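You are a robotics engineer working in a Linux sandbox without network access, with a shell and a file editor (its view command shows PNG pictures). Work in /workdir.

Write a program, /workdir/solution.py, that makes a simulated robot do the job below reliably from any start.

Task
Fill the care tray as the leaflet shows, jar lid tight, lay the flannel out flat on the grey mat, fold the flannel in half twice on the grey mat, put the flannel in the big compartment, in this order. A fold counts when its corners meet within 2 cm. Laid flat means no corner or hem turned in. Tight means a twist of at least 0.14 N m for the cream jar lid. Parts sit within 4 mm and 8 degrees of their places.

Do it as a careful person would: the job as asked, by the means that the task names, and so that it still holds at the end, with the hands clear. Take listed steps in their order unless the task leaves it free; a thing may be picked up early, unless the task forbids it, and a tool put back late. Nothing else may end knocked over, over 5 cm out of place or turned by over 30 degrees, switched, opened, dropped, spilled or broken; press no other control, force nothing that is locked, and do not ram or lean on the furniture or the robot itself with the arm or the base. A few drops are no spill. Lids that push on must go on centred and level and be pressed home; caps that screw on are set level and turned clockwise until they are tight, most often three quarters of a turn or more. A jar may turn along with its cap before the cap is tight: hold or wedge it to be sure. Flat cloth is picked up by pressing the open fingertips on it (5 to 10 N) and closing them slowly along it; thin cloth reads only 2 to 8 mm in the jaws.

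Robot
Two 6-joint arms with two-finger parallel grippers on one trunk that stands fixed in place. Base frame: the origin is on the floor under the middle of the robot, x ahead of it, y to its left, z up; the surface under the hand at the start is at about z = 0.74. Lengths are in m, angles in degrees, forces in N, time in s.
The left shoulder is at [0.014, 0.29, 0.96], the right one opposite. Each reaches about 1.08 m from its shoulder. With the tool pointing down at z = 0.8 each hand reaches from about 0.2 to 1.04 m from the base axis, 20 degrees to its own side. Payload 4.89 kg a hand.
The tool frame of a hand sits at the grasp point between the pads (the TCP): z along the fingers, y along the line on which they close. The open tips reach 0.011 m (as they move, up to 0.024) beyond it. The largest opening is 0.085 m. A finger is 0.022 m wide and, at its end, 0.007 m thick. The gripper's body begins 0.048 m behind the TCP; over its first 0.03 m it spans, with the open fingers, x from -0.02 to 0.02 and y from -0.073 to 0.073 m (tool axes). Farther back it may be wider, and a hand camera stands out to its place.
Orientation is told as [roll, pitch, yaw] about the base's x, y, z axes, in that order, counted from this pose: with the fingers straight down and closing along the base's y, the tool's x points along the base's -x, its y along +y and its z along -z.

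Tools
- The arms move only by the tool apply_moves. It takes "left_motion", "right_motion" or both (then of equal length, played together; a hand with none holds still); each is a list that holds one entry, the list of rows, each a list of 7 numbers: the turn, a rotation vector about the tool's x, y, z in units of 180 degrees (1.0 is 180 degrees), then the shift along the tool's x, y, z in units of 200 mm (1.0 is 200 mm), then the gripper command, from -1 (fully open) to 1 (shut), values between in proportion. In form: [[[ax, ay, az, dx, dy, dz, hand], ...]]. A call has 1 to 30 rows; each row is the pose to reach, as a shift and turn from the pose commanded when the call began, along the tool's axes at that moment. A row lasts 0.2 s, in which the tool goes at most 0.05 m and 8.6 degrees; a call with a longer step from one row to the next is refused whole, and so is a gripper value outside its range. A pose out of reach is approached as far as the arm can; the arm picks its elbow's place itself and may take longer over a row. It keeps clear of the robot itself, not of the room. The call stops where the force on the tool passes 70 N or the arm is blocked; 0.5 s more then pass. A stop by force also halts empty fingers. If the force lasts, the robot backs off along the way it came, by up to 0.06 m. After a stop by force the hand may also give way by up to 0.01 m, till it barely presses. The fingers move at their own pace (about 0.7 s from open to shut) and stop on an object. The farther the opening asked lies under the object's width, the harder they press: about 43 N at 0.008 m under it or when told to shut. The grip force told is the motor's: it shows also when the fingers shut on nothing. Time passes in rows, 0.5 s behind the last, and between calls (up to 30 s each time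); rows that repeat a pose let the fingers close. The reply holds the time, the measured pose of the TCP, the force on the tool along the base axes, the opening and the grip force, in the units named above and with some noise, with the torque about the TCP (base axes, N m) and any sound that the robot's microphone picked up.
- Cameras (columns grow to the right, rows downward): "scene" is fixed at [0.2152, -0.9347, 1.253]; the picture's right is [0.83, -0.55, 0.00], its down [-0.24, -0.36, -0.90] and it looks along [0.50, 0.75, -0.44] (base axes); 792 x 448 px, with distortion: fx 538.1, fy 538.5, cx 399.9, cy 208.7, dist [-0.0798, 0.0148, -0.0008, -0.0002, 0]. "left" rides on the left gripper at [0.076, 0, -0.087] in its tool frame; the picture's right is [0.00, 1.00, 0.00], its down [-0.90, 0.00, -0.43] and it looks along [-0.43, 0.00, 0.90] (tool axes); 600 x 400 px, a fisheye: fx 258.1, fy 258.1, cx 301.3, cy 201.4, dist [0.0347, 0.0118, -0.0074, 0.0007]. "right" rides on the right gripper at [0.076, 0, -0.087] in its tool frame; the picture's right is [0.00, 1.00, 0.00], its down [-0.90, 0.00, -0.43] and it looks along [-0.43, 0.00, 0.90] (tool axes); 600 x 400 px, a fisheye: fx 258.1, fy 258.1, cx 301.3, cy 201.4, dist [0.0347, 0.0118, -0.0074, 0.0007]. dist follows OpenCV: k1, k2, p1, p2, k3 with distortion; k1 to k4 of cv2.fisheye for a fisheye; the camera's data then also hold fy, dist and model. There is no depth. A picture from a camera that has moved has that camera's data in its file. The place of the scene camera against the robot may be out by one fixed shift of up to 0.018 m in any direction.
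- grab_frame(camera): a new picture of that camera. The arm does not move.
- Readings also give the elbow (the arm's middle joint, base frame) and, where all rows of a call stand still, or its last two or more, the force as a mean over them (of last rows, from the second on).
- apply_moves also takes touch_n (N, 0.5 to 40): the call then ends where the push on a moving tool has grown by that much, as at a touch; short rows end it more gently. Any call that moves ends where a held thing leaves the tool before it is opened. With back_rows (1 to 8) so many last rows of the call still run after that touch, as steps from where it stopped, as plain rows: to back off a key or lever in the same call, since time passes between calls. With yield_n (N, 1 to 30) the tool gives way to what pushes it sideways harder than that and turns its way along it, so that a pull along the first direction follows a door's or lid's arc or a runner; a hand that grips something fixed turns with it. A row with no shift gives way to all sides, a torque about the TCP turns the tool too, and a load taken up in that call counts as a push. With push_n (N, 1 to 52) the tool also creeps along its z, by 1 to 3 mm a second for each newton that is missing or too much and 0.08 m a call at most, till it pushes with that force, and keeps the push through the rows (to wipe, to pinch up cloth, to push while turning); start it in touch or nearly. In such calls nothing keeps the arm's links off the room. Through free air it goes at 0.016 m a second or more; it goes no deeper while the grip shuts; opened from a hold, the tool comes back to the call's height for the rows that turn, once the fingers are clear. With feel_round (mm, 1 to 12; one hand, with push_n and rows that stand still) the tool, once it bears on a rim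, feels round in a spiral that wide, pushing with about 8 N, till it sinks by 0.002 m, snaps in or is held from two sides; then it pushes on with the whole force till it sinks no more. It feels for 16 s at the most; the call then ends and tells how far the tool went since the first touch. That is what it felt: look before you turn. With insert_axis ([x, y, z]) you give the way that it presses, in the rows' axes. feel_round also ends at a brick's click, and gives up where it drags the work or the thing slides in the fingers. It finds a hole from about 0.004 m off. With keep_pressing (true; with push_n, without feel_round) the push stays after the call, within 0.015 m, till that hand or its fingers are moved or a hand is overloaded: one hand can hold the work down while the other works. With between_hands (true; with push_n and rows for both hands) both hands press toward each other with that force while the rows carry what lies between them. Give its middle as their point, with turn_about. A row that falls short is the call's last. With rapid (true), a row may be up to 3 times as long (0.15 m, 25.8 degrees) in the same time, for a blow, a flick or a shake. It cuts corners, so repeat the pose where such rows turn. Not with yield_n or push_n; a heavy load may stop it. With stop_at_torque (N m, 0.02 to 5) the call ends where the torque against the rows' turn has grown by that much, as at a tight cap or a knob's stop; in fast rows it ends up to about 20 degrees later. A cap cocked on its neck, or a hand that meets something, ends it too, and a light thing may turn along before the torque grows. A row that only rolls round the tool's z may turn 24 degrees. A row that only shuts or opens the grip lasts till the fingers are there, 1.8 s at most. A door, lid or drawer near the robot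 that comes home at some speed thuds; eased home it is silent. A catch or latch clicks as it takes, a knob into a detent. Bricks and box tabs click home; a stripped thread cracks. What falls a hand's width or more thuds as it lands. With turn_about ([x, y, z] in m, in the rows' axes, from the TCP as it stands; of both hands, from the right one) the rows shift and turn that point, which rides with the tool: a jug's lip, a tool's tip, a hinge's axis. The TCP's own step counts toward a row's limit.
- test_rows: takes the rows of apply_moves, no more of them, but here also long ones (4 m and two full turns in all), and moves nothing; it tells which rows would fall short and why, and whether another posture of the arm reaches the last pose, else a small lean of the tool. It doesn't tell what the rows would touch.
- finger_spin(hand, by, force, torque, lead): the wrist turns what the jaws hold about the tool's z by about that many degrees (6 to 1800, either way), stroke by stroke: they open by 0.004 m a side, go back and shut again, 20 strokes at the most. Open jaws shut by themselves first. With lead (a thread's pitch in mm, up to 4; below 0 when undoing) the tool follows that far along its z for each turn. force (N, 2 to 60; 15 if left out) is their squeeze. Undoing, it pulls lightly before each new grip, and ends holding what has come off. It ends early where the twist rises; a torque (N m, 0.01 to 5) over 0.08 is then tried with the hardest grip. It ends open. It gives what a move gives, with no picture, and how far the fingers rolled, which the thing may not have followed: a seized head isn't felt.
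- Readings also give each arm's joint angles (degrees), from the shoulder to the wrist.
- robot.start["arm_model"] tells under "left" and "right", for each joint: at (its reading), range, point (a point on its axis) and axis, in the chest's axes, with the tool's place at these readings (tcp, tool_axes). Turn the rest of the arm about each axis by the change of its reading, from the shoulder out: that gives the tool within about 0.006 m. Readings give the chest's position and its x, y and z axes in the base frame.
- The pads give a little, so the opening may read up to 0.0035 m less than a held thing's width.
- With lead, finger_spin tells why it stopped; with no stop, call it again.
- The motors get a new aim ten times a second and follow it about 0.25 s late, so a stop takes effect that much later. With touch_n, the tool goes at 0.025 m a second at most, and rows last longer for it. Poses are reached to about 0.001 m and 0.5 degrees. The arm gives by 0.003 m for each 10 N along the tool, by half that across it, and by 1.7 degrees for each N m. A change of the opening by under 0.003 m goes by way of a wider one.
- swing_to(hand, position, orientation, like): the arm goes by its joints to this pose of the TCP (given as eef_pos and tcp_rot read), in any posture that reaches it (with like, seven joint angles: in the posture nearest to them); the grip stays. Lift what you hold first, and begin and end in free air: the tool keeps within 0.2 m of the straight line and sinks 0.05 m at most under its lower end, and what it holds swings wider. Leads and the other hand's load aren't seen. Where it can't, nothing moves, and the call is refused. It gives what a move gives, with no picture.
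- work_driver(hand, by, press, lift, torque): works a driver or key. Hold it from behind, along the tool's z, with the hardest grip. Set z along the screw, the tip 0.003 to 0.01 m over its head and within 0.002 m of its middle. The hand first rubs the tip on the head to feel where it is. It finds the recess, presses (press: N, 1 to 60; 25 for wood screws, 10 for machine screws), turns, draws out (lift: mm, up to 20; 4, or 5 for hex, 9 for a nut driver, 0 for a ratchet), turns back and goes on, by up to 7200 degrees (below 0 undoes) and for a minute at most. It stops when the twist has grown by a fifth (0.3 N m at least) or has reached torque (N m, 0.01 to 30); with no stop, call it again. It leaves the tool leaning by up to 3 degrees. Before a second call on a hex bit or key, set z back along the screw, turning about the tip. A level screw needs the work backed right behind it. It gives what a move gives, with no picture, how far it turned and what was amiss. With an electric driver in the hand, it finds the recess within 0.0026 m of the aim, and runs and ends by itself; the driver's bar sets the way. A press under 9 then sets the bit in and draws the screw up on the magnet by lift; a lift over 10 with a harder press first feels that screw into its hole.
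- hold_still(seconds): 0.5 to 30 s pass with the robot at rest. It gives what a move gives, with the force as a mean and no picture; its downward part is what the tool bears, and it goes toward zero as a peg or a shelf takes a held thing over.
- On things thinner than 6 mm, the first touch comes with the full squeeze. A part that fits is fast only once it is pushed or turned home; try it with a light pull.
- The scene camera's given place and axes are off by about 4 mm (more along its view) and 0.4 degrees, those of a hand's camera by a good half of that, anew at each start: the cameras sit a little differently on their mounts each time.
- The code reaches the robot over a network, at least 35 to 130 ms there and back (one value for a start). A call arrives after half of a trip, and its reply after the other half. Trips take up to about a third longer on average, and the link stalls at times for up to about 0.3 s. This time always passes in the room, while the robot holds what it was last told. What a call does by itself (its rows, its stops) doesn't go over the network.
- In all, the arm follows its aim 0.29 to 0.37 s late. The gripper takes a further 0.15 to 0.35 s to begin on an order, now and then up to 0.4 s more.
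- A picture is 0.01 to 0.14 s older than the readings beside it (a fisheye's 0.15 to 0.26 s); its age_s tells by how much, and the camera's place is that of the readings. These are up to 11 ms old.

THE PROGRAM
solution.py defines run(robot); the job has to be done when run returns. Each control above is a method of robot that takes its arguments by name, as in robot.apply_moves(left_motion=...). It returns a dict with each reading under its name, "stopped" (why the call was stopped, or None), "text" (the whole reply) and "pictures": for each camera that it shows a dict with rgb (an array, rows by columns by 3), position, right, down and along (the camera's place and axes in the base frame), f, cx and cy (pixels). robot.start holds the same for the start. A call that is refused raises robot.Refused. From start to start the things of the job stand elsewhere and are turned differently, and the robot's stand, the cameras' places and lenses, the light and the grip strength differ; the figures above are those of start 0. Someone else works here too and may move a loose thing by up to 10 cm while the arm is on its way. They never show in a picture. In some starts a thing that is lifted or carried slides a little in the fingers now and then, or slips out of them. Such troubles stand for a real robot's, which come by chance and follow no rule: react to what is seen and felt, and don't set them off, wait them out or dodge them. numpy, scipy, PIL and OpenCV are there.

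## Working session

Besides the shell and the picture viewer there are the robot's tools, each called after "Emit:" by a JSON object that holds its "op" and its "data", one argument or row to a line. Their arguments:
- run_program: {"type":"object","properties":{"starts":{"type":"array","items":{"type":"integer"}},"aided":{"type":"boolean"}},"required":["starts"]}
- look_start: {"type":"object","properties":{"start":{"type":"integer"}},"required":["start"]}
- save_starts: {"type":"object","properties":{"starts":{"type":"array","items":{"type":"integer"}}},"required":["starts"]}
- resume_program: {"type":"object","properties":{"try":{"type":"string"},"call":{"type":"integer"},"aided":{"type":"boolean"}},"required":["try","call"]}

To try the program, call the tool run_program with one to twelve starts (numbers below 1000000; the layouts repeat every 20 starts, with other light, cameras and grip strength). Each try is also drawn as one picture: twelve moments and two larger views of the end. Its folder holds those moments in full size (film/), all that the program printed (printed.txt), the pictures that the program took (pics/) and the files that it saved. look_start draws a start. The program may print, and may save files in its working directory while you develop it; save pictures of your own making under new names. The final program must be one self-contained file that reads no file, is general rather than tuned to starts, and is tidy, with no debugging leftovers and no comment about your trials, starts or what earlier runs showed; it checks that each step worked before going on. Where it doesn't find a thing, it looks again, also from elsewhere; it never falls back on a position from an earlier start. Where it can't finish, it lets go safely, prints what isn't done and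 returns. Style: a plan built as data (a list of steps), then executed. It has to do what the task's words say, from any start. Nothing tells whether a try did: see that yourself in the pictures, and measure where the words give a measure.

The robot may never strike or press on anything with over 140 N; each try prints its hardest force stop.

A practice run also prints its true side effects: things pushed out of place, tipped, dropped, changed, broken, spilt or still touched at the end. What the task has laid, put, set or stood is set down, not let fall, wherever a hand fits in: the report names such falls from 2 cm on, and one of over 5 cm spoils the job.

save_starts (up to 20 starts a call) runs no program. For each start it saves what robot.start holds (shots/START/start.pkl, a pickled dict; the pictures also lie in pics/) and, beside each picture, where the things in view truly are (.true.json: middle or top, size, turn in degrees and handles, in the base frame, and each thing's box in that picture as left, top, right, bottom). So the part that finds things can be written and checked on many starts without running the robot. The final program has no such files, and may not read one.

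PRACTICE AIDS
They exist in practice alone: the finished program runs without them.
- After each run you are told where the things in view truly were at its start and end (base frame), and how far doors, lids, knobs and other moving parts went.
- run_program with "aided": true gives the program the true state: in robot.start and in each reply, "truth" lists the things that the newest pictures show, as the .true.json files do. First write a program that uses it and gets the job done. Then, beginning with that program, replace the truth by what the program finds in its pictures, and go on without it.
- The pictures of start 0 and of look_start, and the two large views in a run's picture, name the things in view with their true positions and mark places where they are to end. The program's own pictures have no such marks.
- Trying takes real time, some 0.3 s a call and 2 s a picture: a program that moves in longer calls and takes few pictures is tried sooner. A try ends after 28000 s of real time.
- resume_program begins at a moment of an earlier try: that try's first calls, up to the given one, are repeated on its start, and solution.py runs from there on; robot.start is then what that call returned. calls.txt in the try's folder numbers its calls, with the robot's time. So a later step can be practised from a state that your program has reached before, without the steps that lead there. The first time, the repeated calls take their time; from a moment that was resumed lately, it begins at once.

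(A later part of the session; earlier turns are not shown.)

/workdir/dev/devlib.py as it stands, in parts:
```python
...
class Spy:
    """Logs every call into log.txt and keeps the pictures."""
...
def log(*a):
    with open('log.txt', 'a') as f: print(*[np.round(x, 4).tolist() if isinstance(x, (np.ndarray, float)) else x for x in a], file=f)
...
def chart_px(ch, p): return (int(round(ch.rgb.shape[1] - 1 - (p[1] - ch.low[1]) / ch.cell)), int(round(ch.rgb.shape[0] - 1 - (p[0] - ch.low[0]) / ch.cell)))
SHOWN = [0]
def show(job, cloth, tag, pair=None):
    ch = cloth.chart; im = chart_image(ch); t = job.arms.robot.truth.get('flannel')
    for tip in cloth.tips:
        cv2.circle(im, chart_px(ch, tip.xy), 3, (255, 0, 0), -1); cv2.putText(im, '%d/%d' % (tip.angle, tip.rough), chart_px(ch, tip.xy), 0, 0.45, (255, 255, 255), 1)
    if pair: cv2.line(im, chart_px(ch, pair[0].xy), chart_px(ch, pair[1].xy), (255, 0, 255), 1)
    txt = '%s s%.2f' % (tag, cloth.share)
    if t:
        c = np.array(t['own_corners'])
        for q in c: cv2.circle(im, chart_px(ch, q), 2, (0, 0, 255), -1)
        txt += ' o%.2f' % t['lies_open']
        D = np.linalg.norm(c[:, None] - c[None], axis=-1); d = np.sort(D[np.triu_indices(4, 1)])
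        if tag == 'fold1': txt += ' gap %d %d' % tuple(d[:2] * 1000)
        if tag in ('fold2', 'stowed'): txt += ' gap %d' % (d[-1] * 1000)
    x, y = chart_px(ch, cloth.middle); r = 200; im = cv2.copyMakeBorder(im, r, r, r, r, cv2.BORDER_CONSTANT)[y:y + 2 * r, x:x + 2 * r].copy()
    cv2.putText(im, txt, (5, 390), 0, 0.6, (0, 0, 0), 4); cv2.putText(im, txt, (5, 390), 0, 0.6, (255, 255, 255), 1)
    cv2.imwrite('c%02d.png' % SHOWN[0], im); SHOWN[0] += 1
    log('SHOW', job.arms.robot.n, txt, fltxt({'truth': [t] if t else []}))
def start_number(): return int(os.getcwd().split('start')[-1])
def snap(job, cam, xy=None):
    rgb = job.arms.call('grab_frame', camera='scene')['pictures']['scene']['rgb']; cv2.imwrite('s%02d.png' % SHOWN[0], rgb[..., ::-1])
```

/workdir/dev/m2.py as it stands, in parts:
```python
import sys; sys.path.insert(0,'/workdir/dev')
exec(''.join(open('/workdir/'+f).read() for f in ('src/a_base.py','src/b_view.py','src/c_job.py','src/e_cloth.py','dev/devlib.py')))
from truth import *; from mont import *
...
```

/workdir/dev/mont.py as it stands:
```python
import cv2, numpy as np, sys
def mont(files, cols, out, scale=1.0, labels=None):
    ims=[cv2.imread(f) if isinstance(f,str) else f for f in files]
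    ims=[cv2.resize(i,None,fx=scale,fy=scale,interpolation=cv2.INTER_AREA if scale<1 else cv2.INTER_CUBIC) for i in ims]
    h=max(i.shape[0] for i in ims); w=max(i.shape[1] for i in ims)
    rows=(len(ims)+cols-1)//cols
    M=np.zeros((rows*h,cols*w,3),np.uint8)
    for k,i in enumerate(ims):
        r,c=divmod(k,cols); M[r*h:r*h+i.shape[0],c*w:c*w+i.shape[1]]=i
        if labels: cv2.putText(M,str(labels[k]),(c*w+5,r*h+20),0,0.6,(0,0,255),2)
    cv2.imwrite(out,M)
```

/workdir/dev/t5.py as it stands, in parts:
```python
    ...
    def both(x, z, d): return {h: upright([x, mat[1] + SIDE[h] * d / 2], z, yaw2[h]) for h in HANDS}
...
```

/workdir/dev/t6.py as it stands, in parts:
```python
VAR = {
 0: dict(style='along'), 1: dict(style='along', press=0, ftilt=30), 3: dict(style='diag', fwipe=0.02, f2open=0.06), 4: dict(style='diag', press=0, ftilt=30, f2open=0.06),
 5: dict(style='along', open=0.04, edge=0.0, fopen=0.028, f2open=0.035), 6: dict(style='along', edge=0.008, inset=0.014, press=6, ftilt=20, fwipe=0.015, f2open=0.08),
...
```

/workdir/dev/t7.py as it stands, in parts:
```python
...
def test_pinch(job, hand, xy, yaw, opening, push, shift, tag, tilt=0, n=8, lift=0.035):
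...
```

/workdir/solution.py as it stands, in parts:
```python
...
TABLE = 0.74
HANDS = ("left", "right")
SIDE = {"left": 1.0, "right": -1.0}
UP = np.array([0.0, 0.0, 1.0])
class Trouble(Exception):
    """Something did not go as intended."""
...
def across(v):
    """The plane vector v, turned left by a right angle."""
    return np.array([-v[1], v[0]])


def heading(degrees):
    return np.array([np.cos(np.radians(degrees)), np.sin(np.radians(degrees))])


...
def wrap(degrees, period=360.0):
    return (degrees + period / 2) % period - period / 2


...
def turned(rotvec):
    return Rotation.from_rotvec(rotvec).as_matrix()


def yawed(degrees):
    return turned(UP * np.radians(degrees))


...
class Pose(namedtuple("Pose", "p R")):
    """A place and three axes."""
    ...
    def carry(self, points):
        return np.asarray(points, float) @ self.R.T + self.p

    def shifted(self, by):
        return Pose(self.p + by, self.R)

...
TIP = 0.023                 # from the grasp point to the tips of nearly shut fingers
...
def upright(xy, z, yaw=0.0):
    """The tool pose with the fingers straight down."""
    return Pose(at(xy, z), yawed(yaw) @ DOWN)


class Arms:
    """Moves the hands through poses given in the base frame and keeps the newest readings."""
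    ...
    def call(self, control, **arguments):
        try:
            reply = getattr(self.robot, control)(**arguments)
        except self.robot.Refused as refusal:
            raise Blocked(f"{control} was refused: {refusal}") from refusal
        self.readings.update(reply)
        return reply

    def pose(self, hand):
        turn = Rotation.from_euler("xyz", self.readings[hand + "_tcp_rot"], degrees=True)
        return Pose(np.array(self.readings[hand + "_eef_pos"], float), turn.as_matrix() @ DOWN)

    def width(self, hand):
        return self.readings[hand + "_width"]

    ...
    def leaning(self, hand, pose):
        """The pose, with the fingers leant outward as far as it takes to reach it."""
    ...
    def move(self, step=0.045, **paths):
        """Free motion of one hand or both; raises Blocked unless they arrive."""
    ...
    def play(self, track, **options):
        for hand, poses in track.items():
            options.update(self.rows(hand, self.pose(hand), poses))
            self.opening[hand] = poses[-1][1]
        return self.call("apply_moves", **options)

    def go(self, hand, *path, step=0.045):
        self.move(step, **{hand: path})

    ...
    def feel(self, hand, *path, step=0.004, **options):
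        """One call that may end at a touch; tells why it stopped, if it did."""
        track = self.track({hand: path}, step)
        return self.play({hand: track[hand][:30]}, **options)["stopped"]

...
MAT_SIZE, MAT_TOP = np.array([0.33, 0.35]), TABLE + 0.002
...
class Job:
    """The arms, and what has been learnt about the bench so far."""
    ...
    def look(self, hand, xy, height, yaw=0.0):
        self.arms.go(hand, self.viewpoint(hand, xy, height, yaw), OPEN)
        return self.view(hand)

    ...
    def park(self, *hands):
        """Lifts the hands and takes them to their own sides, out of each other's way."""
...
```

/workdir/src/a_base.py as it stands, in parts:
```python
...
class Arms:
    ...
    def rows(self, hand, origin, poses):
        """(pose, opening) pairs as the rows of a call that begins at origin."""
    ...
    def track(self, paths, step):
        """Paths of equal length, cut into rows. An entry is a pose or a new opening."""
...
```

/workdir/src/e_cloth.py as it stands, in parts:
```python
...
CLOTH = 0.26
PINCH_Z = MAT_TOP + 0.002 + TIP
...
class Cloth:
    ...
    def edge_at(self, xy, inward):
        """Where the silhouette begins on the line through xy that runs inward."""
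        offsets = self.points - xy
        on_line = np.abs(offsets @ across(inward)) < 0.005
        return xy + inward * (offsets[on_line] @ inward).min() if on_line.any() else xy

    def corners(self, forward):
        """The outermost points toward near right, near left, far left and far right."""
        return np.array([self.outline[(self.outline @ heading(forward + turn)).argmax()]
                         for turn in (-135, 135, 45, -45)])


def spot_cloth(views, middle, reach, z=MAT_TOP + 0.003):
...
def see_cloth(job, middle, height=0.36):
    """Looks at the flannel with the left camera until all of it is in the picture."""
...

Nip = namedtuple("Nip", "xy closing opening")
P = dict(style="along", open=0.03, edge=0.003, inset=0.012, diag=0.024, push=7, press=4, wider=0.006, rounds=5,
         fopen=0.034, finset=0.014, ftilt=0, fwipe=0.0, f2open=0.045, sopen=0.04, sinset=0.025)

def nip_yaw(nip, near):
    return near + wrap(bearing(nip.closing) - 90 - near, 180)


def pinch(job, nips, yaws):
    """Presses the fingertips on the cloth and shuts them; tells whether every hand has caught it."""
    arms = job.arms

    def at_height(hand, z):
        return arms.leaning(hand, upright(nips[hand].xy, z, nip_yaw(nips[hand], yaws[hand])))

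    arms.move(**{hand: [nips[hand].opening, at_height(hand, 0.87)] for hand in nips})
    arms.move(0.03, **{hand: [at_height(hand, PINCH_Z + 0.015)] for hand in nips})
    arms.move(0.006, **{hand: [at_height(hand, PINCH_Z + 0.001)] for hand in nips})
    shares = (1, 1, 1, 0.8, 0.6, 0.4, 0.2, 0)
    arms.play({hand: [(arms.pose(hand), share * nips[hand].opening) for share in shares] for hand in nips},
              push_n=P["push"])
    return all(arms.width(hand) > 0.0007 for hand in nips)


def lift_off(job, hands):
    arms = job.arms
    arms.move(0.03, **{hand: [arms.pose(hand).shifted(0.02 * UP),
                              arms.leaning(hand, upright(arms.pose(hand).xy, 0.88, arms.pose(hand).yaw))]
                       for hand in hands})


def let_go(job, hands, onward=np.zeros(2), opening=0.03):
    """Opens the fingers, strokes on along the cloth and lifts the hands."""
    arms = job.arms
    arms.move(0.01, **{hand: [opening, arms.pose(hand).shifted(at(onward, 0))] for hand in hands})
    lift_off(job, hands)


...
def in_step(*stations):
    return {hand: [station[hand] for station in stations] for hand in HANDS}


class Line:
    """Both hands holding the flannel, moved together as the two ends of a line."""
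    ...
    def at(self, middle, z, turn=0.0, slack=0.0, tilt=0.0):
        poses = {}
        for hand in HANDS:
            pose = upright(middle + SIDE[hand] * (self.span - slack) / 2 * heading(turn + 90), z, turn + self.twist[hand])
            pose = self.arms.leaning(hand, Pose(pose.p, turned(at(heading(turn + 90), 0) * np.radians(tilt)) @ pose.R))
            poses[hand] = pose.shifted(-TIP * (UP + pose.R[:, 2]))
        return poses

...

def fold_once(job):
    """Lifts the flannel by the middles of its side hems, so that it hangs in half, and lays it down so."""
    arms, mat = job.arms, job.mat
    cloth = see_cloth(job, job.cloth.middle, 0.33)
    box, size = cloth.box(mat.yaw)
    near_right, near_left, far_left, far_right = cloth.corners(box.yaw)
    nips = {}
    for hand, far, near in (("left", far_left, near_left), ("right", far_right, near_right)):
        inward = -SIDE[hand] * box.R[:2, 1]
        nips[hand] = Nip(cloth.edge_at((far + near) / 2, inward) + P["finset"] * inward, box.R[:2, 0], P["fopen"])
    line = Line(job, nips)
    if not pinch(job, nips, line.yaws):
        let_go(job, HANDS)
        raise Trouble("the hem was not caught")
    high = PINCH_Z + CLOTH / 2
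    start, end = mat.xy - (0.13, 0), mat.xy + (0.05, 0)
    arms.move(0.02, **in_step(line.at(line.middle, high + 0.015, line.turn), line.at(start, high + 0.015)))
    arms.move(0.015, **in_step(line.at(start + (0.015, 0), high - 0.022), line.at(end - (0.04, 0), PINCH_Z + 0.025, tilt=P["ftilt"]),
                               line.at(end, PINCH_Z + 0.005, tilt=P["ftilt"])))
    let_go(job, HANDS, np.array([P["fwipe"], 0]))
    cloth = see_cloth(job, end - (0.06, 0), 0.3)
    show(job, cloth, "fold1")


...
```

```bash
cd /workdir; cat > dev/exp.py <<'E'
X = 0.555
rows.append(test_pinch(job, 'left', np.array([X + 0.005, -0.005]), 0, 0.04, 7, (0, 0), 'along 7N in5'))
rows.append(test_pinch(job, 'left', np.array([X + 0.012, 0.078]), 0, 0.04, 20, (0, 0), 'along 20N in12'))
rows.append(test_pinch(job, 'left', np.array([X + 0.005, -0.088]), 0, 0.04, 20, (0, 0), 'along 20N in5'))
rows.append(test_pinch(job, 'left', np.array([X + 0.07, -0.005]), 0, 0.04, 35, (0, 0), 'mid 35N'))
E
```

```text
(no output)
```

Emit:
{"op": "resume_program", "data": {
  "try": "010_start6",
  "call": 85
}}

```text
start 6: the program ran to its end; ended at 312 s after 48 calls; force stops 0; side effects: none; picture: runs/012_start6/film.png
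truly, at the start (base frame, m): care tray middle [0.648, -0.305, 0.756], turned -90.0 degrees; black polish tin middle [0.65, -0.553, 0.751], turned -160.0 degrees; brown polish tin middle [0.491, -0.607, 0.751], turned 75.0 degrees; suede block middle [0.509, -0.496, 0.753], turned 22.0 degrees; horsehair brush middle [0.621, -0.475, 0.756], turned 12.0 degrees; shoe cream jar middle [0.887, -0.401, 0.762], turned 19.0 degrees; cream jar lid middle [0.359, -0.337, 0.747], turned 45.0 degrees; flannel middle [0.586, 0.249, 0.756], its own corners [[0.46, 0.221, 0.741], [0.575, 0.203, 0.741], [0.696, 0.224, 0.741], [0.538, 0.331, 0.741]], 33% lying open; grey mat top [0.628, -0.005, 0.742], turned -90.0 degrees; big compartment top [0.576, -0.305, 0.746], turned -90.0 degrees; heel trim middle [0.601, -0.703, 0.756], turned -90.0 degrees; leaflet middle [0.897, 0.02, 0.873], turned -90.0 degrees; heel lift middle [0.685, -0.703, 0.752], turned -90.0 degrees; heel block middle [0.517, -0.703, 0.754], turned -90.0 degrees; heel tip middle [0.769, -0.703, 0.758], turned -90.0 degrees; steel shank middle [0.568, -0.781, 0.772], turned -90.0 degrees
truly, at the end (base frame, m): care tray middle [0.648, -0.305, 0.756], turned -90.0 degrees; black polish tin middle [0.65, -0.553, 0.751], turned -160.0 degrees; brown polish tin middle [0.491, -0.607, 0.751], turned 75.0 degrees; suede block middle [0.509, -0.496, 0.753], turned 22.0 degrees; horsehair brush middle [0.621, -0.475, 0.756], turned 12.0 degrees; shoe cream jar middle [0.887, -0.401, 0.762], turned 19.0 degrees; cream jar lid middle [0.359, -0.337, 0.747], turned 45.0 degrees; flannel middle [0.612, -0.007, 0.746], its own corners [[0.533, 0.089, 0.743], [0.56, 0.126, 0.749], [0.556, -0.139, 0.743], [0.545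, -0.114, 0.75]], 48% lying open; grey mat top [0.628, -0.005, 0.742], turned -90.0 degrees; big compartment top [0.576, -0.305, 0.746], turned -90.0 degrees; leaflet middle [0.897, 0.02, 0.873], turned -90.0 degrees; heel block middle [0.517, -0.703, 0.754], turned -90.0 degrees; heel trim middle [0.601, -0.703, 0.756], turned -90.0 degrees; steel shank middle [0.568, -0.781, 0.772], turned -90.0 degrees; heel lift middle [0.685, -0.703, 0.752], turned -90.0 degrees; parts board middle [0.643, -0.785, 0.765], turned -90.0 degrees
along 7N in5 0.0023 0.0021
along 20N in12 0.0075 0.0074
along 20N in5 0.0049 0.0029
mid 35N 0.0052 0.0025
```

View /workdir/view/e.png

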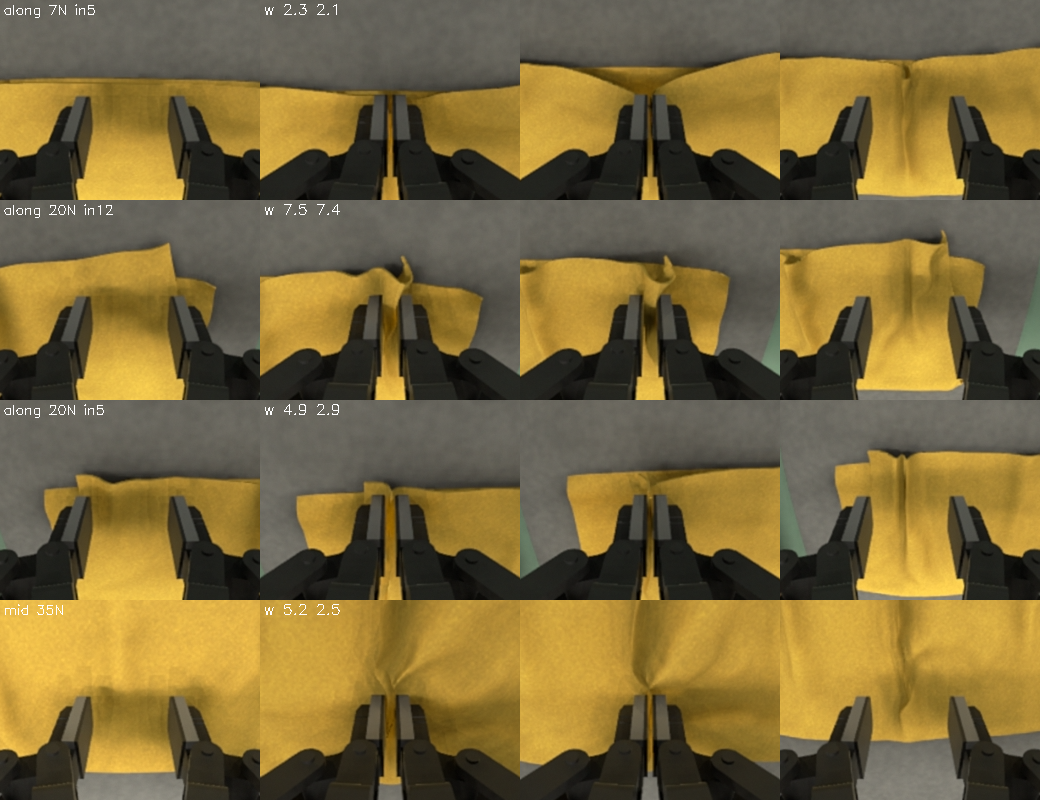

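```bash
cd /workdir
python3 - <<'E'
s=open('src/e_cloth.py').read()
s=s.replace('Nip = namedtuple("Nip", "xy closing opening")','Nip = namedtuple("Nip", "xy closing opening sweep", defaults=[0.0])')
s=s.replace('''fopen=0.034, finset=0.014, ftilt=0, fwipe=0.0, f2open=0.045, sopen=0.04, sinset=0.025)''','''fopen=0.034, finset=0.014, ftilt=20, fwipe=0.015, bite=0.03, sweep=0.0, btilt=25, ainset=0.012, aopen=0.034, f2tilt=20,
         sbite=0.035, ssweep=0.5, stilt=20)''').replace('press=4,','press=0,')
s=s.replace('''    arms.play({hand: [(arms.pose(hand), share * nips[hand].opening) for share in shares] for hand in nips},
              push_n=P["push"])
''','''    arms.play({hand: [(arms.pose(hand).shifted(at(nip.closing, 0) * nip.sweep * nip.opening * (1 - share)),
                       share * nip.opening) for share in shares] for hand, nip in nips.items()}, push_n=P["push"])
''')
a=s.index('def fold_once(job):'); 
s=s[:a]+'''def tipped(arms, hand, pose, toward, degrees):
    """The pose with the gripper's body tipped toward a side, about its fingertips."""
    axes = turned(at(across(toward), 0) * np.radians(degrees)) @ pose.R
    axes = arms.leaning(hand, Pose(pose.carry((0, 0, TIP)) - TIP * axes[:, 2], axes)).R
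    return Pose(pose.carry((0, 0, TIP)) - TIP * axes[:, 2], axes)


def edge_nip(cloth, xy, inward, bite, sweep):
    """One fingertip on the mat beside the edge and one on the cloth: this gathers all layers."""
    opening = bite + 0.006
    return Nip(cloth.edge_at(xy, inward) + inward * (bite - opening / 2), inward, opening, sweep)


def fold_once(job):
    """Lifts the flannel by the middles of its side hems, so that it hangs in half, and lays it down so."""
    arms, mat = job.arms, job.mat
    cloth = see_cloth(job, job.cloth.middle, 0.33)
    box, size = cloth.box(mat.yaw)
    near_right, near_left, far_left, far_right = cloth.corners(box.yaw)
    nips = {}
    for hand, far, near in (("left", far_left, near_left), ("right", far_right, near_right)):
        inward = -SIDE[hand] * box.R[:2, 1]
        nips[hand] = Nip(cloth.edge_at((far + near) / 2, inward) + P["finset"] * inward, box.R[:2, 0], P["fopen"])
    line = Line(job, nips)
    if not pinch(job, nips, line.yaws):
        let_go(job, HANDS)
        raise Trouble("the hem was not caught")
    high, turn = PINCH_Z + CLOTH / 2, -70
    way = heading(turn)
    end = mat.xy + (-0.01, 0) + 0.055 * way
    start = end - 0.18 * way
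    arms.move(0.02, **in_step(*(line.at(line.middle + share * (start - line.middle), high + 0.015, line.turn + share * (turn - line.turn))
                                for share in np.linspace(0, 1, 8))))
    arms.move(0.015, **in_step(line.at(start + 0.015 * way, high - 0.022, turn), line.at(end - 0.04 * way, PINCH_Z + 0.025, turn, tilt=P["ftilt"]),
                               line.at(end, PINCH_Z + 0.005, turn, tilt=P["ftilt"])))
    let_go(job, HANDS, way * P["fwipe"])
    cloth = see_cloth(job, end - 0.06 * way, 0.3)
    show(job, cloth, "fold1")


def fold_again(job):
    """Lifts the strip by its middle, so that it hangs in half, and lays it down so."""
    arms, cloth, mat = job.arms, job.cloth, job.mat
    box, size = cloth.box(20)
    way, left = box.R[:2, 0], box.R[:2, 1]
    nips = {"left": edge_nip(cloth, box.xy, -left, P["bite"], P["sweep"]),
            "right": Nip(cloth.edge_at(box.xy, left) + P["ainset"] * left, way, P["aopen"])}
    if not pinch(job, {"left": nips["left"]}, {"left": 0}):
        raise Trouble("the strip was not caught")
    peek(job, "left")
    arms.go("left", tipped(arms, "left", arms.pose("left").shifted(0.01 * UP), left, P["btilt"]), step=0.01)
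    if not pinch(job, {"right": nips["right"]}, {"right": 90}):
        raise Trouble("the strip was not caught")
    peek(job, "right")
    arms.move(0.01, **{hand: [arms.pose(hand).shifted((MAT_TOP + 0.03 - arms.pose(hand).carry((0, 0, TIP))[2]) * UP)] for hand in HANDS})
    arms.feel("left", arms.pose("left").shifted(at(left, 0) * 0.03), step=0.0015, touch_n=1.5)
    held = {hand: arms.pose(hand) for hand in HANDS}
    middle = np.mean([pose.carry((0, 0, TIP)) for pose in held.values()], 0)

    def station(xy, height, tilt=0):
        poses = {hand: pose.shifted(at(xy, MAT_TOP + 0.004 + height) - middle) for hand, pose in held.items()}
        return {hand: tipped(arms, hand, pose, way, tilt) for hand, pose in poses.items()}

    end = mat.xy + (-0.02, 0) + 0.06 * way
    start, high = end - 0.18 * way, CLOTH / 2
    arms.move(0.02, **in_step(station(middle[:2], high + 0.015), station(start, high + 0.015)))
    snap(job, "right"); peek(job, "left"); peek(job, "right")
    arms.move(0.015, **in_step(station(start + 0.015 * way, high - 0.022), station(end - 0.04 * way, 0.028, P["f2tilt"]),
                               station(end, 0.01, P["f2tilt"])))
    peek(job, "left"); peek(job, "right")
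    let_go(job, HANDS, way * P["fwipe"])
    cloth = see_cloth(job, end - 0.06 * way, 0.28)
    show(job, cloth, "fold2")


def lay_down(job, hand, end, way, length, floor, yaw, run_up=0.05, tilt=0):
    """Lowers cloth that hangs from one hand so that it trails behind the hand and ends stretched out."""
    arms = job.arms

    def before_end(distance, height, lean=0):
        return tipped(arms, hand, upright(end - distance * way, floor + TIP + height, yaw), way, lean)

    arms.go(hand, before_end(length + run_up, length + 0.035), step=0.025)
    arms.go(hand, before_end(length + run_up - 0.015, length), before_end(0.03, 0.025, tilt), before_end(0, 0.005, tilt), step=0.015)


COMPARTMENT, COMPARTMENT_FLOOR = np.array([0.0, -0.072, 0.0]), 0.006


def stow(job):
    """Carries the folded flannel by its spine and lays it in the big compartment."""
    arms, cloth = job.arms, job.cloth
    box, size = cloth.box(20)
    inward = -box.R[:2, 0]
    job.park("left")
    nip = edge_nip(cloth, box.xy, inward, P["sbite"], P["ssweep"])
    if not pinch(job, {"right": nip}, {"right": 90}):
        let_go(job, ["right"])
        raise Trouble("the folded flannel was not caught")
    peek(job, "right")
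    middle = job.tray.carry(COMPARTMENT)[:2]
    yaw = wrap(job.tray.yaw, 90)
    way = heading(yaw - 90)
    here = arms.pose("right")
    arms.go("right", upright(here.xy + 0.02 * inward, 0.84, here.yaw), upright(here.xy + 0.05 * inward, 0.95, here.yaw), step=0.03)
    arms.go("right", upright(middle - 0.07 * way, 0.95, yaw), step=0.03)
    peek(job, "right")
    lay_down(job, "right", middle + 0.05 * way, way, 0.105, TABLE + COMPARTMENT_FLOOR + 0.006, yaw, 0.015, P["stilt"])
    let_go(job, ["right"], opening=0.03)
    view = job.look("right", middle, 0.28)
    show(job, spot_cloth([view], middle, 0.19, TABLE + 0.014), "stowed")
'''
open('src/e_cloth.py','w').write(s)
s=open('dev/devlib.py').read()
s=s[:s.index('def snap')]+'''def snap(job, cam, xy=None): pass
def peek(job, hand):
    rgb = job.arms.call('grab_frame', camera=hand)['pictures'][hand]['rgb']; im = np.ascontiguousarray(rgb[:, 100:500, ::-1])
    cv2.putText(im, '%s w%.1f' % (hand, job.arms.width(hand) * 1e3), (5, 20), 0, 0.7, (255, 255, 255), 2)
    cv2.imwrite('c%02d.png' % SHOWN[0], im); SHOWN[0] += 1
def own_sheet(cols=6, scale=0.65):
    import glob; sys.path.insert(0, '/workdir/dev'); from mont import mont
    fs = sorted(glob.glob('c??.png'))
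    if fs: mont(fs, cols, '/workdir/view/e.png', scale)
'''
open('dev/devlib.py','w').write(s)
E
cat > dev/t8.py <<'E'
def run(robot):
    robot = Spy(robot); job = Job(Arms(robot)); job.mat = Pose(np.array([0.678, 0.095, 0.742]), np.eye(3))
    job.mount_error['left'] = np.array(MOUNT); job.tray = Pose(np.array([0.606, -0.196, 0.756]), yawed(-88))
    try: exec(open('/workdir/dev/exp.py').read(), {**globals(), **locals()})
    except Trouble as e: print('TROUBLE', e); log('TROUBLE', e)
    finally: own_sheet()
E
echo "MOUNT = $(grep '^mat' runs/010_start1/log.txt | grep -o '\[[^[]*\]$')" >> dev/t8.py; tail -1 dev/t8.py
cat > dev/exp.py <<'E'
job.cloth = namedtuple('C', 'middle')(np.array([0.662, 0.095]))
fold_once(job); fold_again(job); stow(job)
E
cat > dev/mk <<'E'
#!/bin/sh
cd /workdir; cat src/*.py dev/devlib.py dev/$1.py > solution.py; python3 -c "import solution"
E
chmod +x dev/mk; dev/mk t8
```

```text
MOUNT = [-0.0014, 0.0017, -0.0058, -0.0028, 0.0057, -0.0015]
```

Emit:
{"op": "resume_program", "data": {
  "try": "010_start1",
  "call": 59,
  "aided": true
}}

```text
start 1: the program ran to its end; ended at 273 s after 54 calls; force stops 0; side effects: none; picture: runs/013_start1/film.png
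truly, at the start (base frame, m): care tray middle [0.606, -0.196, 0.756], turned -88.0 degrees; black polish tin middle [0.585, -0.341, 0.751], turned -90.0 degrees; brown polish tin middle [0.746, -0.432, 0.751], turned 10.0 degrees; suede block middle [0.607, -0.442, 0.753], turned -165.0 degrees; horsehair brush middle [0.704, -0.35, 0.756], turned -16.0 degrees; shoe cream jar middle [0.825, -0.324, 0.762], turned 128.0 degrees; cream jar lid middle [0.521, -0.509, 0.747], turned -135.0 degrees; flannel middle [0.676, 0.332, 0.758], its own corners [[0.576, 0.344, 0.741], [0.675, 0.302, 0.741], [0.76, 0.264, 0.744], [0.683, 0.407, 0.741]], 25% lying open; grey mat top [0.678, 0.095, 0.742], turned -90.0 degrees; big compartment top [0.534, -0.199, 0.746], turned -88.0 degrees; heel trim middle [0.651, -0.603, 0.756], turned -90.0 degrees; heel block middle [0.567, -0.603, 0.754], turned -90.0 degrees; leaflet middle [0.947, 0.12, 0.873], turned -90.0 degrees; heel lift middle [0.735, -0.603, 0.752], turned -90.0 degrees
truly, at the end (base frame, m): care tray middle [0.606, -0.196, 0.756], turned -88.0 degrees; black polish tin middle [0.585, -0.341, 0.751], turned -90.0 degrees; brown polish tin middle [0.746, -0.432, 0.751], turned 10.0 degrees; suede block middle [0.607, -0.442, 0.753], turned -165.0 degrees; horsehair brush middle [0.704, -0.35, 0.756], turned -16.0 degrees; shoe cream jar middle [0.825, -0.324, 0.762], turned 128.0 degrees; cream jar lid middle [0.521, -0.509, 0.747], turned -135.0 degrees; flannel middle [0.535, -0.202, 0.757], its own corners [[0.593, -0.186, 0.747], [0.592, -0.174, 0.747], [0.597, -0.135, 0.751], [0.588, -0.128, 0.747]], 26% lying open; grey mat top [0.678, 0.095, 0.742], turned -90.0 degrees; big compartment top [0.534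, -0.199, 0.746], turned -88.0 degrees; right blue pump middle [0.629, 0.637, 0.781], turned -180.0 degrees; left blue pump middle [0.718, 0.637, 0.781], turned -180.0 degrees; pulp toe form middle [0.806, 0.616, 0.755], turned -180.0 degrees; drying sachet middle [0.806, 0.525, 0.748], turned -90.0 degrees; heel block middle [0.567, -0.603, 0.754], turned -90.0 degrees; pulp toe form middle [0.806, 0.716, 0.755], turned -180.0 degrees
```

View /workdir/view/e.png

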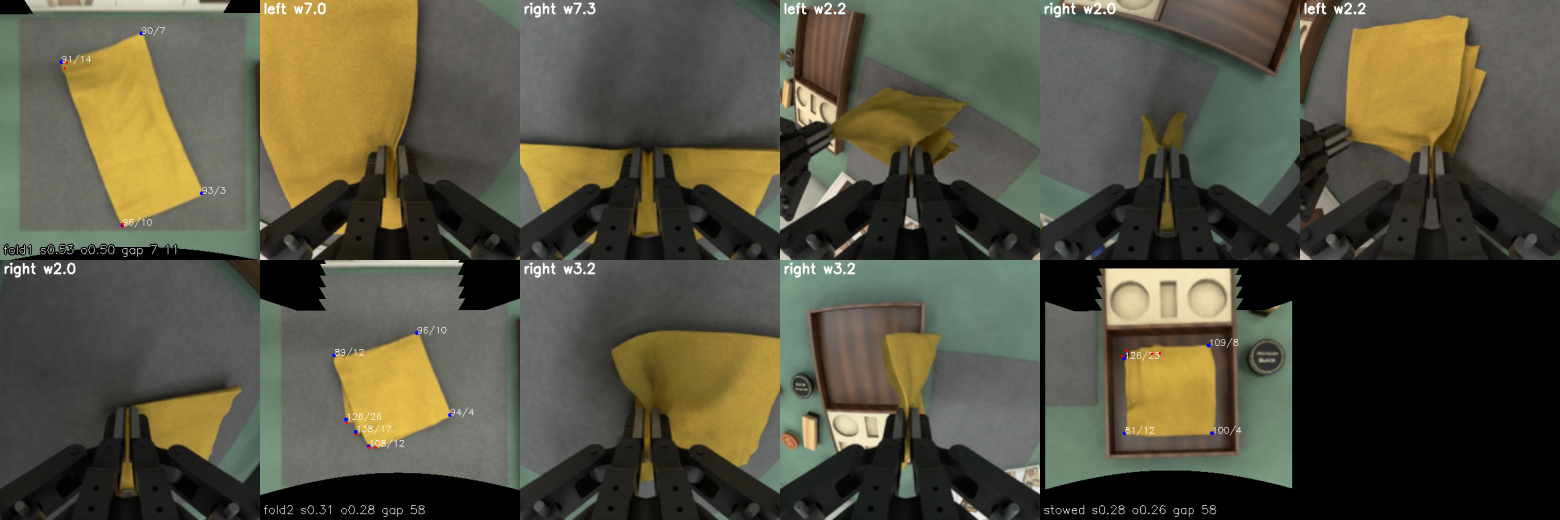

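```bash
cd /workdir; sed -n '/SHOW.*fold1/,/SHOW.*fold2/p' runs/013_start1/log.txt | cut -c1-250; python3 - <<'E'
import sys; sys.path.insert(0,'dev')
from mont import *
mont([f'runs/013_start1/c0{k}.png' for k in (1,2,3,5,6,7)],3,'view/a.png',1.2)
E
```

```text
SHOW 15 fold1 s0.53 o0.50 gap 7 11 FL [[0.772, 0.196, 0.757], [0.763, 0.199, 0.763], [0.519, 0.11, 0.748], [0.524, 0.11, 0.743]] open 0.5 top 0.766
#16 apply t=194  l [0.6504, 0.1507, 0.872] [0.3, -0.2, 20.7] F[0.1, -0.9, -0.4] w0.0364
#17 apply t=195  l [0.6498, 0.1502, 0.7812] [-0.1, 0.0, 20.7] F[0.7, -0.2, 0.1] w0.0364
#18 apply t=197  l [0.6476, 0.1504, 0.7676] [-0.1, 0.0, 20.7] F[0.2, 0.4, 0.5] w0.0364
#19 apply t=204 {'push_n': 7} l [0.6479, 0.1511, 0.7684] [0.3, -0.1, 20.6] F[-0.6, 4.4, 6.4] w0.0070
#20 pic left FL [[0.773, 0.199, 0.752], [0.762, 0.205, 0.76], [0.518, 0.118, 0.748], [0.524, 0.11, 0.743]] open 0.48 top 0.763
#21 apply t=207  l [0.644, 0.1592, 0.774] [-24.8, 0.4, 20.6] F[-0.6, -0.2, 0.1] w0.0022
#22 apply t=211  r [0.6884, 0.0469, 0.8711] [-0.1, 0.1, 110.9] F[0.9, 0.8, -0.1] w0.0341
#23 apply t=212  r [0.6872, 0.0484, 0.7832] [-0.1, 0.0, 110.8] F[-0.2, -0.9, -0.1] w0.0341
#24 apply t=213  r [0.6864, 0.0501, 0.7672] [-0.2, 0.0, 110.8] F[-0.1, -0.1, 0.6] w0.0341
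#25 apply t=221 {'push_n': 7} r [0.6879, 0.0509, 0.7682] [0.0, -0.2, 110.5] F[0.0, 1.1, 5.0] w0.0073
#26 pic right FL [[0.772, 0.199, 0.753], [0.763, 0.201, 0.762], [0.524, 0.107, 0.749], [0.525, 0.105, 0.743]] open 0.47 top 0.768
#27 apply t=224  l [0.6439, 0.1591, 0.7923] [-24.8, 0.4, 20.6] F[0.4, 0.2, -0.1] w0.0022 r [0.6864, 0.0501, 0.7911] [0.2, -0.2, 110.5] F[-0.7, 0.1, -0.3] w0.0020
#28 apply t=225 {'touch_n': 1.5} l [0.6436, 0.161, 0.7921] [-24.9, 0.4, 20.6] F[0.4, -0.8, -0.5] w0.0022 stopped in row 4 (left hand): touch
#29 apply t=228  l [0.5237, 0.1118, 0.9142] [-24.9, 0.2, 20.7] F[0.3, -0.3, -0.7] w0.0022 r [0.5652, 0.0022, 0.9128] [0.1, -0.2, 110.5] F[-0.2, -0.4, 0.2] w0.0020
#30 pic left FL [[0.549, 0.13, 0.78], [0.551, 0.141, 0.799], [0.495, 0.124, 0.791], [0.506, 0.104, 0.773]] open 0.12 top 0.907
#31 pic right FL [[0.544, 0.129, 0.779], [0.547, 0.14, 0.799], [0.498, 0.126, 0.791], [0.51, 0.106, 0.773]] open 0.12 top 0.907
#32 apply t=233  l [0.6964, 0.1776, 0.7764] [-25.3, 20.4, 20.7] F[1.5, -0.9, -0.7] w0.0022 r [0.7405, 0.0675, 0.7763] [18.5, -0.5, 110.3] F[-1.2, 1.8, -0.3] w0.0020
#33 pic left FL [[0.594, 0.154, 0.747], [0.612, 0.168, 0.743], [0.574, 0.134, 0.749], [0.573, 0.123, 0.743]] open 0.28 top 0.773
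#34 pic right FL [[0.594, 0.154, 0.747], [0.612, 0.168, 0.743], [0.574, 0.133, 0.749], [0.573, 0.123, 0.743]] open 0.28 top 0.774
#35 apply t=235  l [0.71, 0.1842, 0.7775] [-25.3, 20.4, 20.7] F[-0.1, -0.2, 0.7] w0.0305 r [0.7495, 0.0709, 0.7756] [18.1, -0.7, 110.3] F[0.3, 0.6, 0.4] w0.0298 right hand out of reach, approached as far as the arm can: row 3 (row 3: joint 3 at its e
#36 apply t=237  l [0.7103, 0.1822, 0.8791] [0.1, -0.2, 29.7] F[-0.6, 0.4, 0.5] w0.0305 r [0.7495, 0.0703, 0.88] [0.1, -0.1, 110.7] F[0.2, 0.2, 0.0] w0.0298
#37 apply t=241  r [0.4801, -0.3834, 1.0207] [0.0, -0.2, 0.0] F[-0.5, -0.2, 0.7] w0.0298
#38 apply t=243  l [0.6989, 0.0958, 0.9318] [-0.2, -0.2, 0.2] F[0.2, -0.6, -0.1] w0.0853
#39 pic left FL [[0.593, 0.153, 0.748], [0.611, 0.168, 0.743], [0.573, 0.134, 0.749], [0.573, 0.123, 0.743]] open 0.28 top 0.763
SHOW 39 fold2 s0.31 o0.28 gap 58 FL [[0.593, 0.153, 0.748], [0.611, 0.168, 0.743], [0.573, 0.134, 0.749], [0.573, 0.123, 0.743]] open 0.28 top 0.763
```

View /workdir/view/a.png

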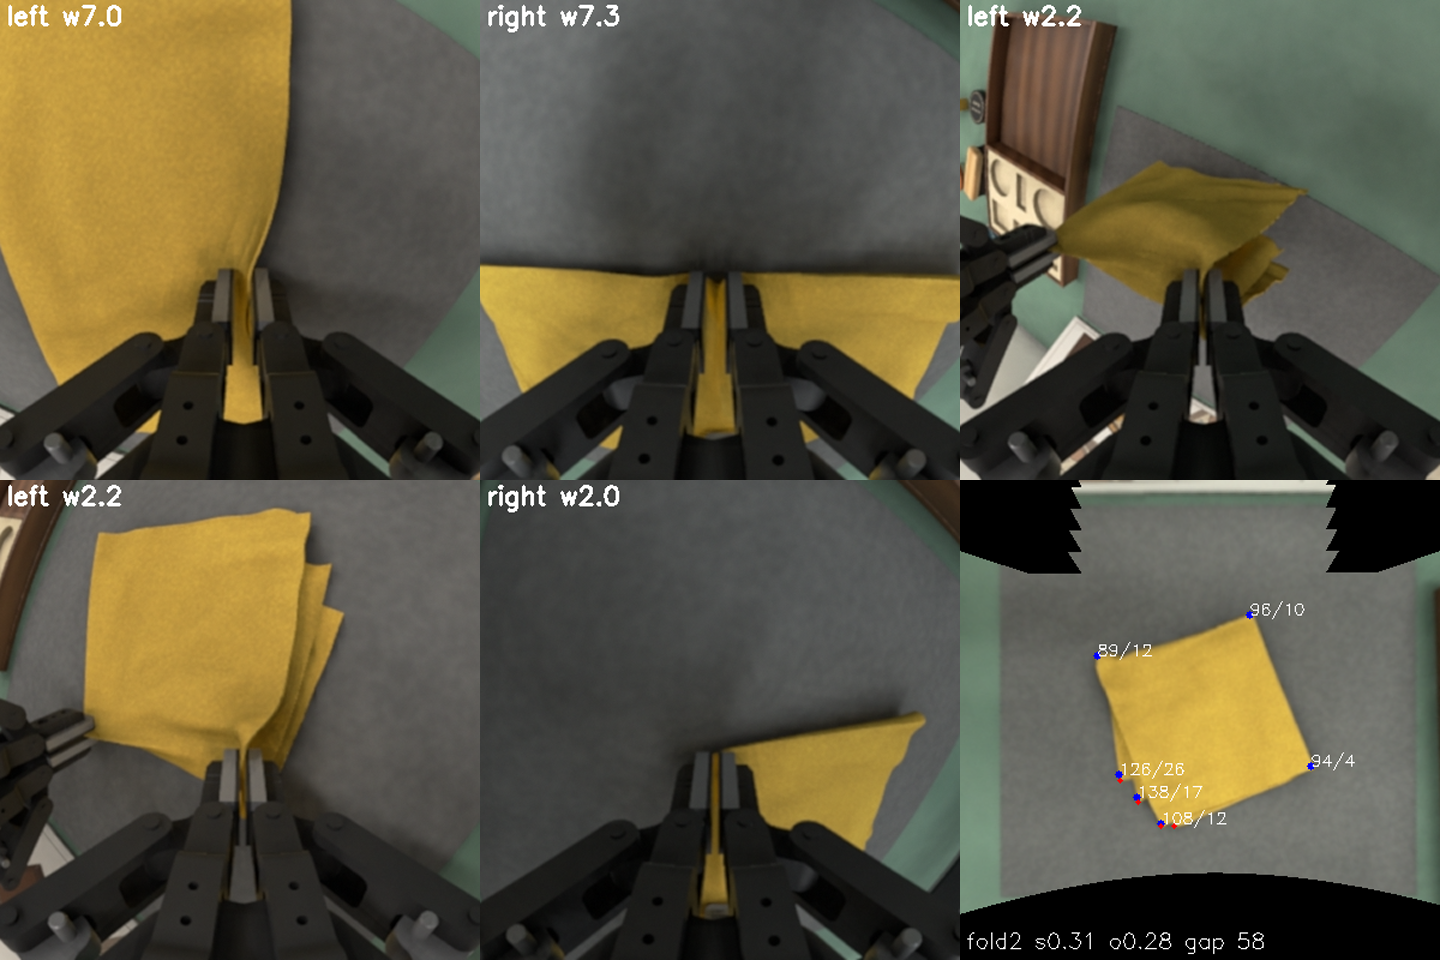

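```bash
cd /workdir
python3 - <<'E'
s=open('src/e_cloth.py').read()
s=s.replace('''    way, left = box.R[:2, 0], box.R[:2, 1]
    nips = {"left": edge_nip(cloth, box.xy, -left, P["bite"], P["sweep"]),
            "right": Nip(cloth.edge_at(box.xy, left) + P["ainset"] * left, way, P["aopen"])}
    if not pinch(job, {"left": nips["left"]}, {"left": 0}):''','''    way, left = -box.R[:2, 0], box.R[:2, 1]
    nips = {"left": edge_nip(cloth, box.xy - P["boff"] * way, -left, P["bite"], P["sweep"]),
            "right": Nip(cloth.edge_at(box.xy - P["aoff"] * way, left) + P["ainset"] * left, way, P["aopen"])}
    if not pinch(job, {"left": nips["left"]}, {"left": -150}):''')
s=s.replace('''    end = mat.xy + (-0.02, 0) + 0.06 * way
    start, high = end - 0.18 * way, CLOTH / 2''','''    end = mat.xy + 0.08 * way
    start, high = end - P["run"] * way, CLOTH / 2''')
s=s.replace('''    box, size = cloth.box(20)
    inward = -box.R[:2, 0]''','''    box, size = cloth.box(20)
    inward = box.R[:2, 0]''').replace('''pinch(job, {"right": nip}, {"right": 90}):
        let_go(job, ["right"])
        raise Trouble("the folded''','''pinch(job, {"right": nip}, {"right": -60}):
        let_go(job, ["right"])
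        raise Trouble("the folded''')
s=s.replace('sbite=0.035,','boff=0.013, aoff=0.0, run=0.18, sbite=0.035,').replace('f2tilt=20','f2tilt=25')
s=s.replace('''    peek(job, "left")
    arms.go("left", tipped''','''    arms.go("left", tipped''').replace('''    peek(job, "right")
    arms.move(0.01, **{hand: [arms.pose(hand).shifted((MAT''','''    arms.move(0.01, **{hand: [arms.pose(hand).shifted((MAT''').replace('''snap(job, "right"); peek(job, "left"); peek(job, "right")''','''peek(job, "left")''').replace('''    peek(job, "left"); peek(job, "right")
    let_go(job, HANDS, way''','''    peek(job, "left")
    let_go(job, HANDS, way''')
open('src/e_cloth.py','w').write(s)
s=open('dev/devlib.py').read()
s=s.replace('''    x, y = chart_px(ch, cloth.middle)''','''        if tag in ('fold1', 'fold2'):
            b = cloth.box(20)[0]; loc = np.round(((c - c.mean(0)) @ b.R) * 1000).astype(int); print(tag, loc.tolist(), np.round(cloth.box(20)[1] * 1000)); log('LOC', tag, loc.tolist())
    x, y = chart_px(ch, cloth.middle)''')
open('dev/devlib.py','w').write(s)
E
cat > dev/exp.py <<'E'
job.cloth = see_cloth(job, np.array([0.668, 0.095]), 0.3)
fold_again(job)
E
dev/mk t8; grep -n grab runs/013_start1/calls.txt | sed -n '1,14p' | tr '\n' ';'
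```

```text
3:3 3.8 s grab_frame;5:5 6.6 s grab_frame;7:7 9.5 s grab_frame;9:9 12.4 s grab_frame;11:11 15.3 s grab_frame;21:21 39.5 s grab_frame;33:33 80.6 s grab_frame;35:35 82.4 s grab_frame;47:47 118.9 s grab_frame;59:59 154.6 s grab_frame;61:61 155.8 s grab_frame;72:72 189.1 s grab_frame;74:74 190.8 s grab_frame;79:79 204.6 s grab_frame;
```

Emit:
{"op": "resume_program", "data": {
  "try": "013_start1",
  "call": 74,
  "aided": true
}}

```text
start 1: the program ran to its end; ended at 252 s after 24 calls; force stops 0; side effects: none; picture: runs/014_start1/film.png
truly, at the start (base frame, m): care tray middle [0.606, -0.196, 0.756], turned -88.0 degrees; black polish tin middle [0.585, -0.341, 0.751], turned -90.0 degrees; brown polish tin middle [0.746, -0.432, 0.751], turned 10.0 degrees; suede block middle [0.607, -0.442, 0.753], turned -165.0 degrees; horsehair brush middle [0.704, -0.35, 0.756], turned -16.0 degrees; shoe cream jar middle [0.825, -0.324, 0.762], turned 128.0 degrees; cream jar lid middle [0.521, -0.509, 0.747], turned -135.0 degrees; flannel middle [0.676, 0.332, 0.758], its own corners [[0.576, 0.344, 0.741], [0.675, 0.302, 0.741], [0.76, 0.264, 0.744], [0.683, 0.407, 0.741]], 25% lying open; grey mat top [0.678, 0.095, 0.742], turned -90.0 degrees; big compartment top [0.534, -0.199, 0.746], turned -88.0 degrees; heel trim middle [0.651, -0.603, 0.756], turned -90.0 degrees; heel block middle [0.567, -0.603, 0.754], turned -90.0 degrees; leaflet middle [0.947, 0.12, 0.873], turned -90.0 degrees; heel lift middle [0.735, -0.603, 0.752], turned -90.0 degrees
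truly, at the end (base frame, m): care tray middle [0.606, -0.196, 0.756], turned -88.0 degrees; black polish tin middle [0.585, -0.341, 0.751], turned -90.0 degrees; brown polish tin middle [0.746, -0.432, 0.751], turned 10.0 degrees; suede block middle [0.607, -0.442, 0.753], turned -165.0 degrees; horsehair brush middle [0.704, -0.35, 0.756], turned -16.0 degrees; shoe cream jar middle [0.825, -0.324, 0.762], turned 128.0 degrees; cream jar lid middle [0.521, -0.509, 0.747], turned -135.0 degrees; flannel middle [0.648, 0.089, 0.75], its own corners [[0.68, 0.173, 0.751], [0.675, 0.178, 0.756], [0.681, 0.169, 0.743], [0.689, 0.143, 0.746]], 26% lying open; grey mat top [0.678, 0.095, 0.742], turned -90.0 degrees; big compartment top [0.534, -0.199, 0.746], turned -88.0 degrees; leaflet middle [0.947, 0.12, 0.873], turned -90.0 degrees; heel block middle [0.567, -0.603, 0.754], turned -90.0 degrees; heel trim middle [0.651, -0.603, 0.756], turned -90.0 degrees; steel shank middle [0.618, -0.681, 0.772], turned -90.0 degrees; heel lift middle [0.735, -0.603, 0.752], turned -90.0 degrees
fold2 [[2, 7, 2], [-1, 14, 7], [1, 3, -6], [-1, -24, -3]] [134. 140.]
```

View /workdir/view/e.png

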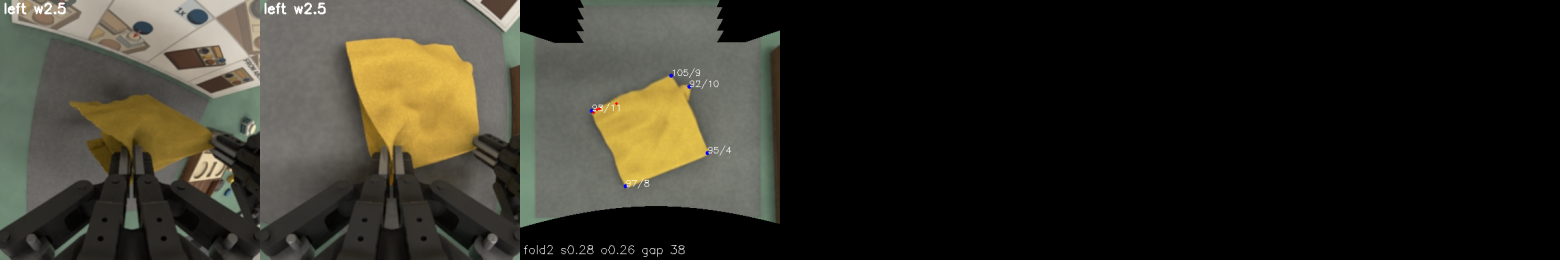

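```bash
cd /workdir; python3 - <<'E'
s=open('src/e_cloth.py').read()
a=s.index('def fold_again(job):'); b=s.index('def lay_down(')
s=s[:a]+'''def fold_again(job):
    """Lifts the strip by its middle, so that it hangs in half, and lays it down so."""
    arms, cloth, mat = job.arms, job.cloth, job.mat
    box, size = cloth.box(20)
    way, left = -box.R[:2, 0], box.R[:2, 1]
    yaws = {"left": P["yawl"], "right": P["yawr"]}
    nips = {hand: edge_nip(cloth, box.xy - P["boff"] * way, -SIDE[hand] * left, P["bite"], P["sweep"]) for hand in HANDS}
    tips = {}

    def holding(hand, shift, height, outward, tilt=0):
        pose = upright(tips[hand] + shift, MAT_TOP + TIP + height, nip_yaw(nips[hand], yaws[hand]))
        return tipped(arms, hand, tipped(arms, hand, pose, SIDE[hand] * left, outward), way, tilt)

    for hand in HANDS:
        if not pinch(job, {hand: nips[hand]}, yaws):
            raise Trouble("the strip was not caught")
        tips[hand] = arms.pose(hand).carry((0, 0, TIP))[:2]
        arms.go(hand, holding(hand, SIDE[hand] * left * P["give"], 0.012, 30), step=0.01)
    arms.move(0.01, **{hand: [holding(hand, 0, 0.05, P["btilt"])] for hand in HANDS})
    arms.play(arms.track({hand: [holding(hand, SIDE[hand] * 0.02 * left, 0.05, P["btilt"])] for hand in HANDS}, 0.001), touch_n=P["taut"])
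    tips = {hand: arms.pose(hand).carry((0, 0, TIP))[:2] - SIDE[hand] * P["slack"] * left for hand in HANDS}
    middle = np.mean(list(tips.values()), 0)

    def station(xy, *more):
        return {hand: holding(hand, xy - middle, *more) for hand in HANDS}

    end = mat.xy + 0.07 * way
    start, high = end - P["run"] * way, CLOTH / 2 + P["boff"]
    arms.move(0.02, **in_step(station(middle, high + 0.01, P["btilt"]), station(start, high + 0.01, P["btilt"])))
    peek(job, "left"); peek(job, "right")
    arms.move(0.015, **in_step(station(start + 0.015 * way, high - 0.03, P["btilt"]), station(end - 0.04 * way, 0.04, P["btilt"], P["f2tilt"]),
                               station(end, 0.02, P["etilt"], P["f2tilt"])))
    peek(job, "left"); peek(job, "right")
    arms.move(0.01, **{hand: [0.018, arms.pose(hand).shifted(at(SIDE[hand] * 0.035 * left, 0.015))] for hand in HANDS})
    lift_off(job, HANDS)
    cloth = see_cloth(job, end - 0.06 * way, 0.28)
    show(job, cloth, "fold2")


'''+s[b:]
s=s.replace('bite=0.03, sweep=0.0, btilt=25,','bite=0.028, sweep=0.5, btilt=55, etilt=45, give=0.0, taut=1.5, slack=0.001, yawl=-150, yawr=20,').replace('f2tilt=25','f2tilt=0').replace('boff=0.013','boff=0.016')
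open('src/e_cloth.py','w').write(s)
E
dev/mk t8
```

```text
(no output)
```

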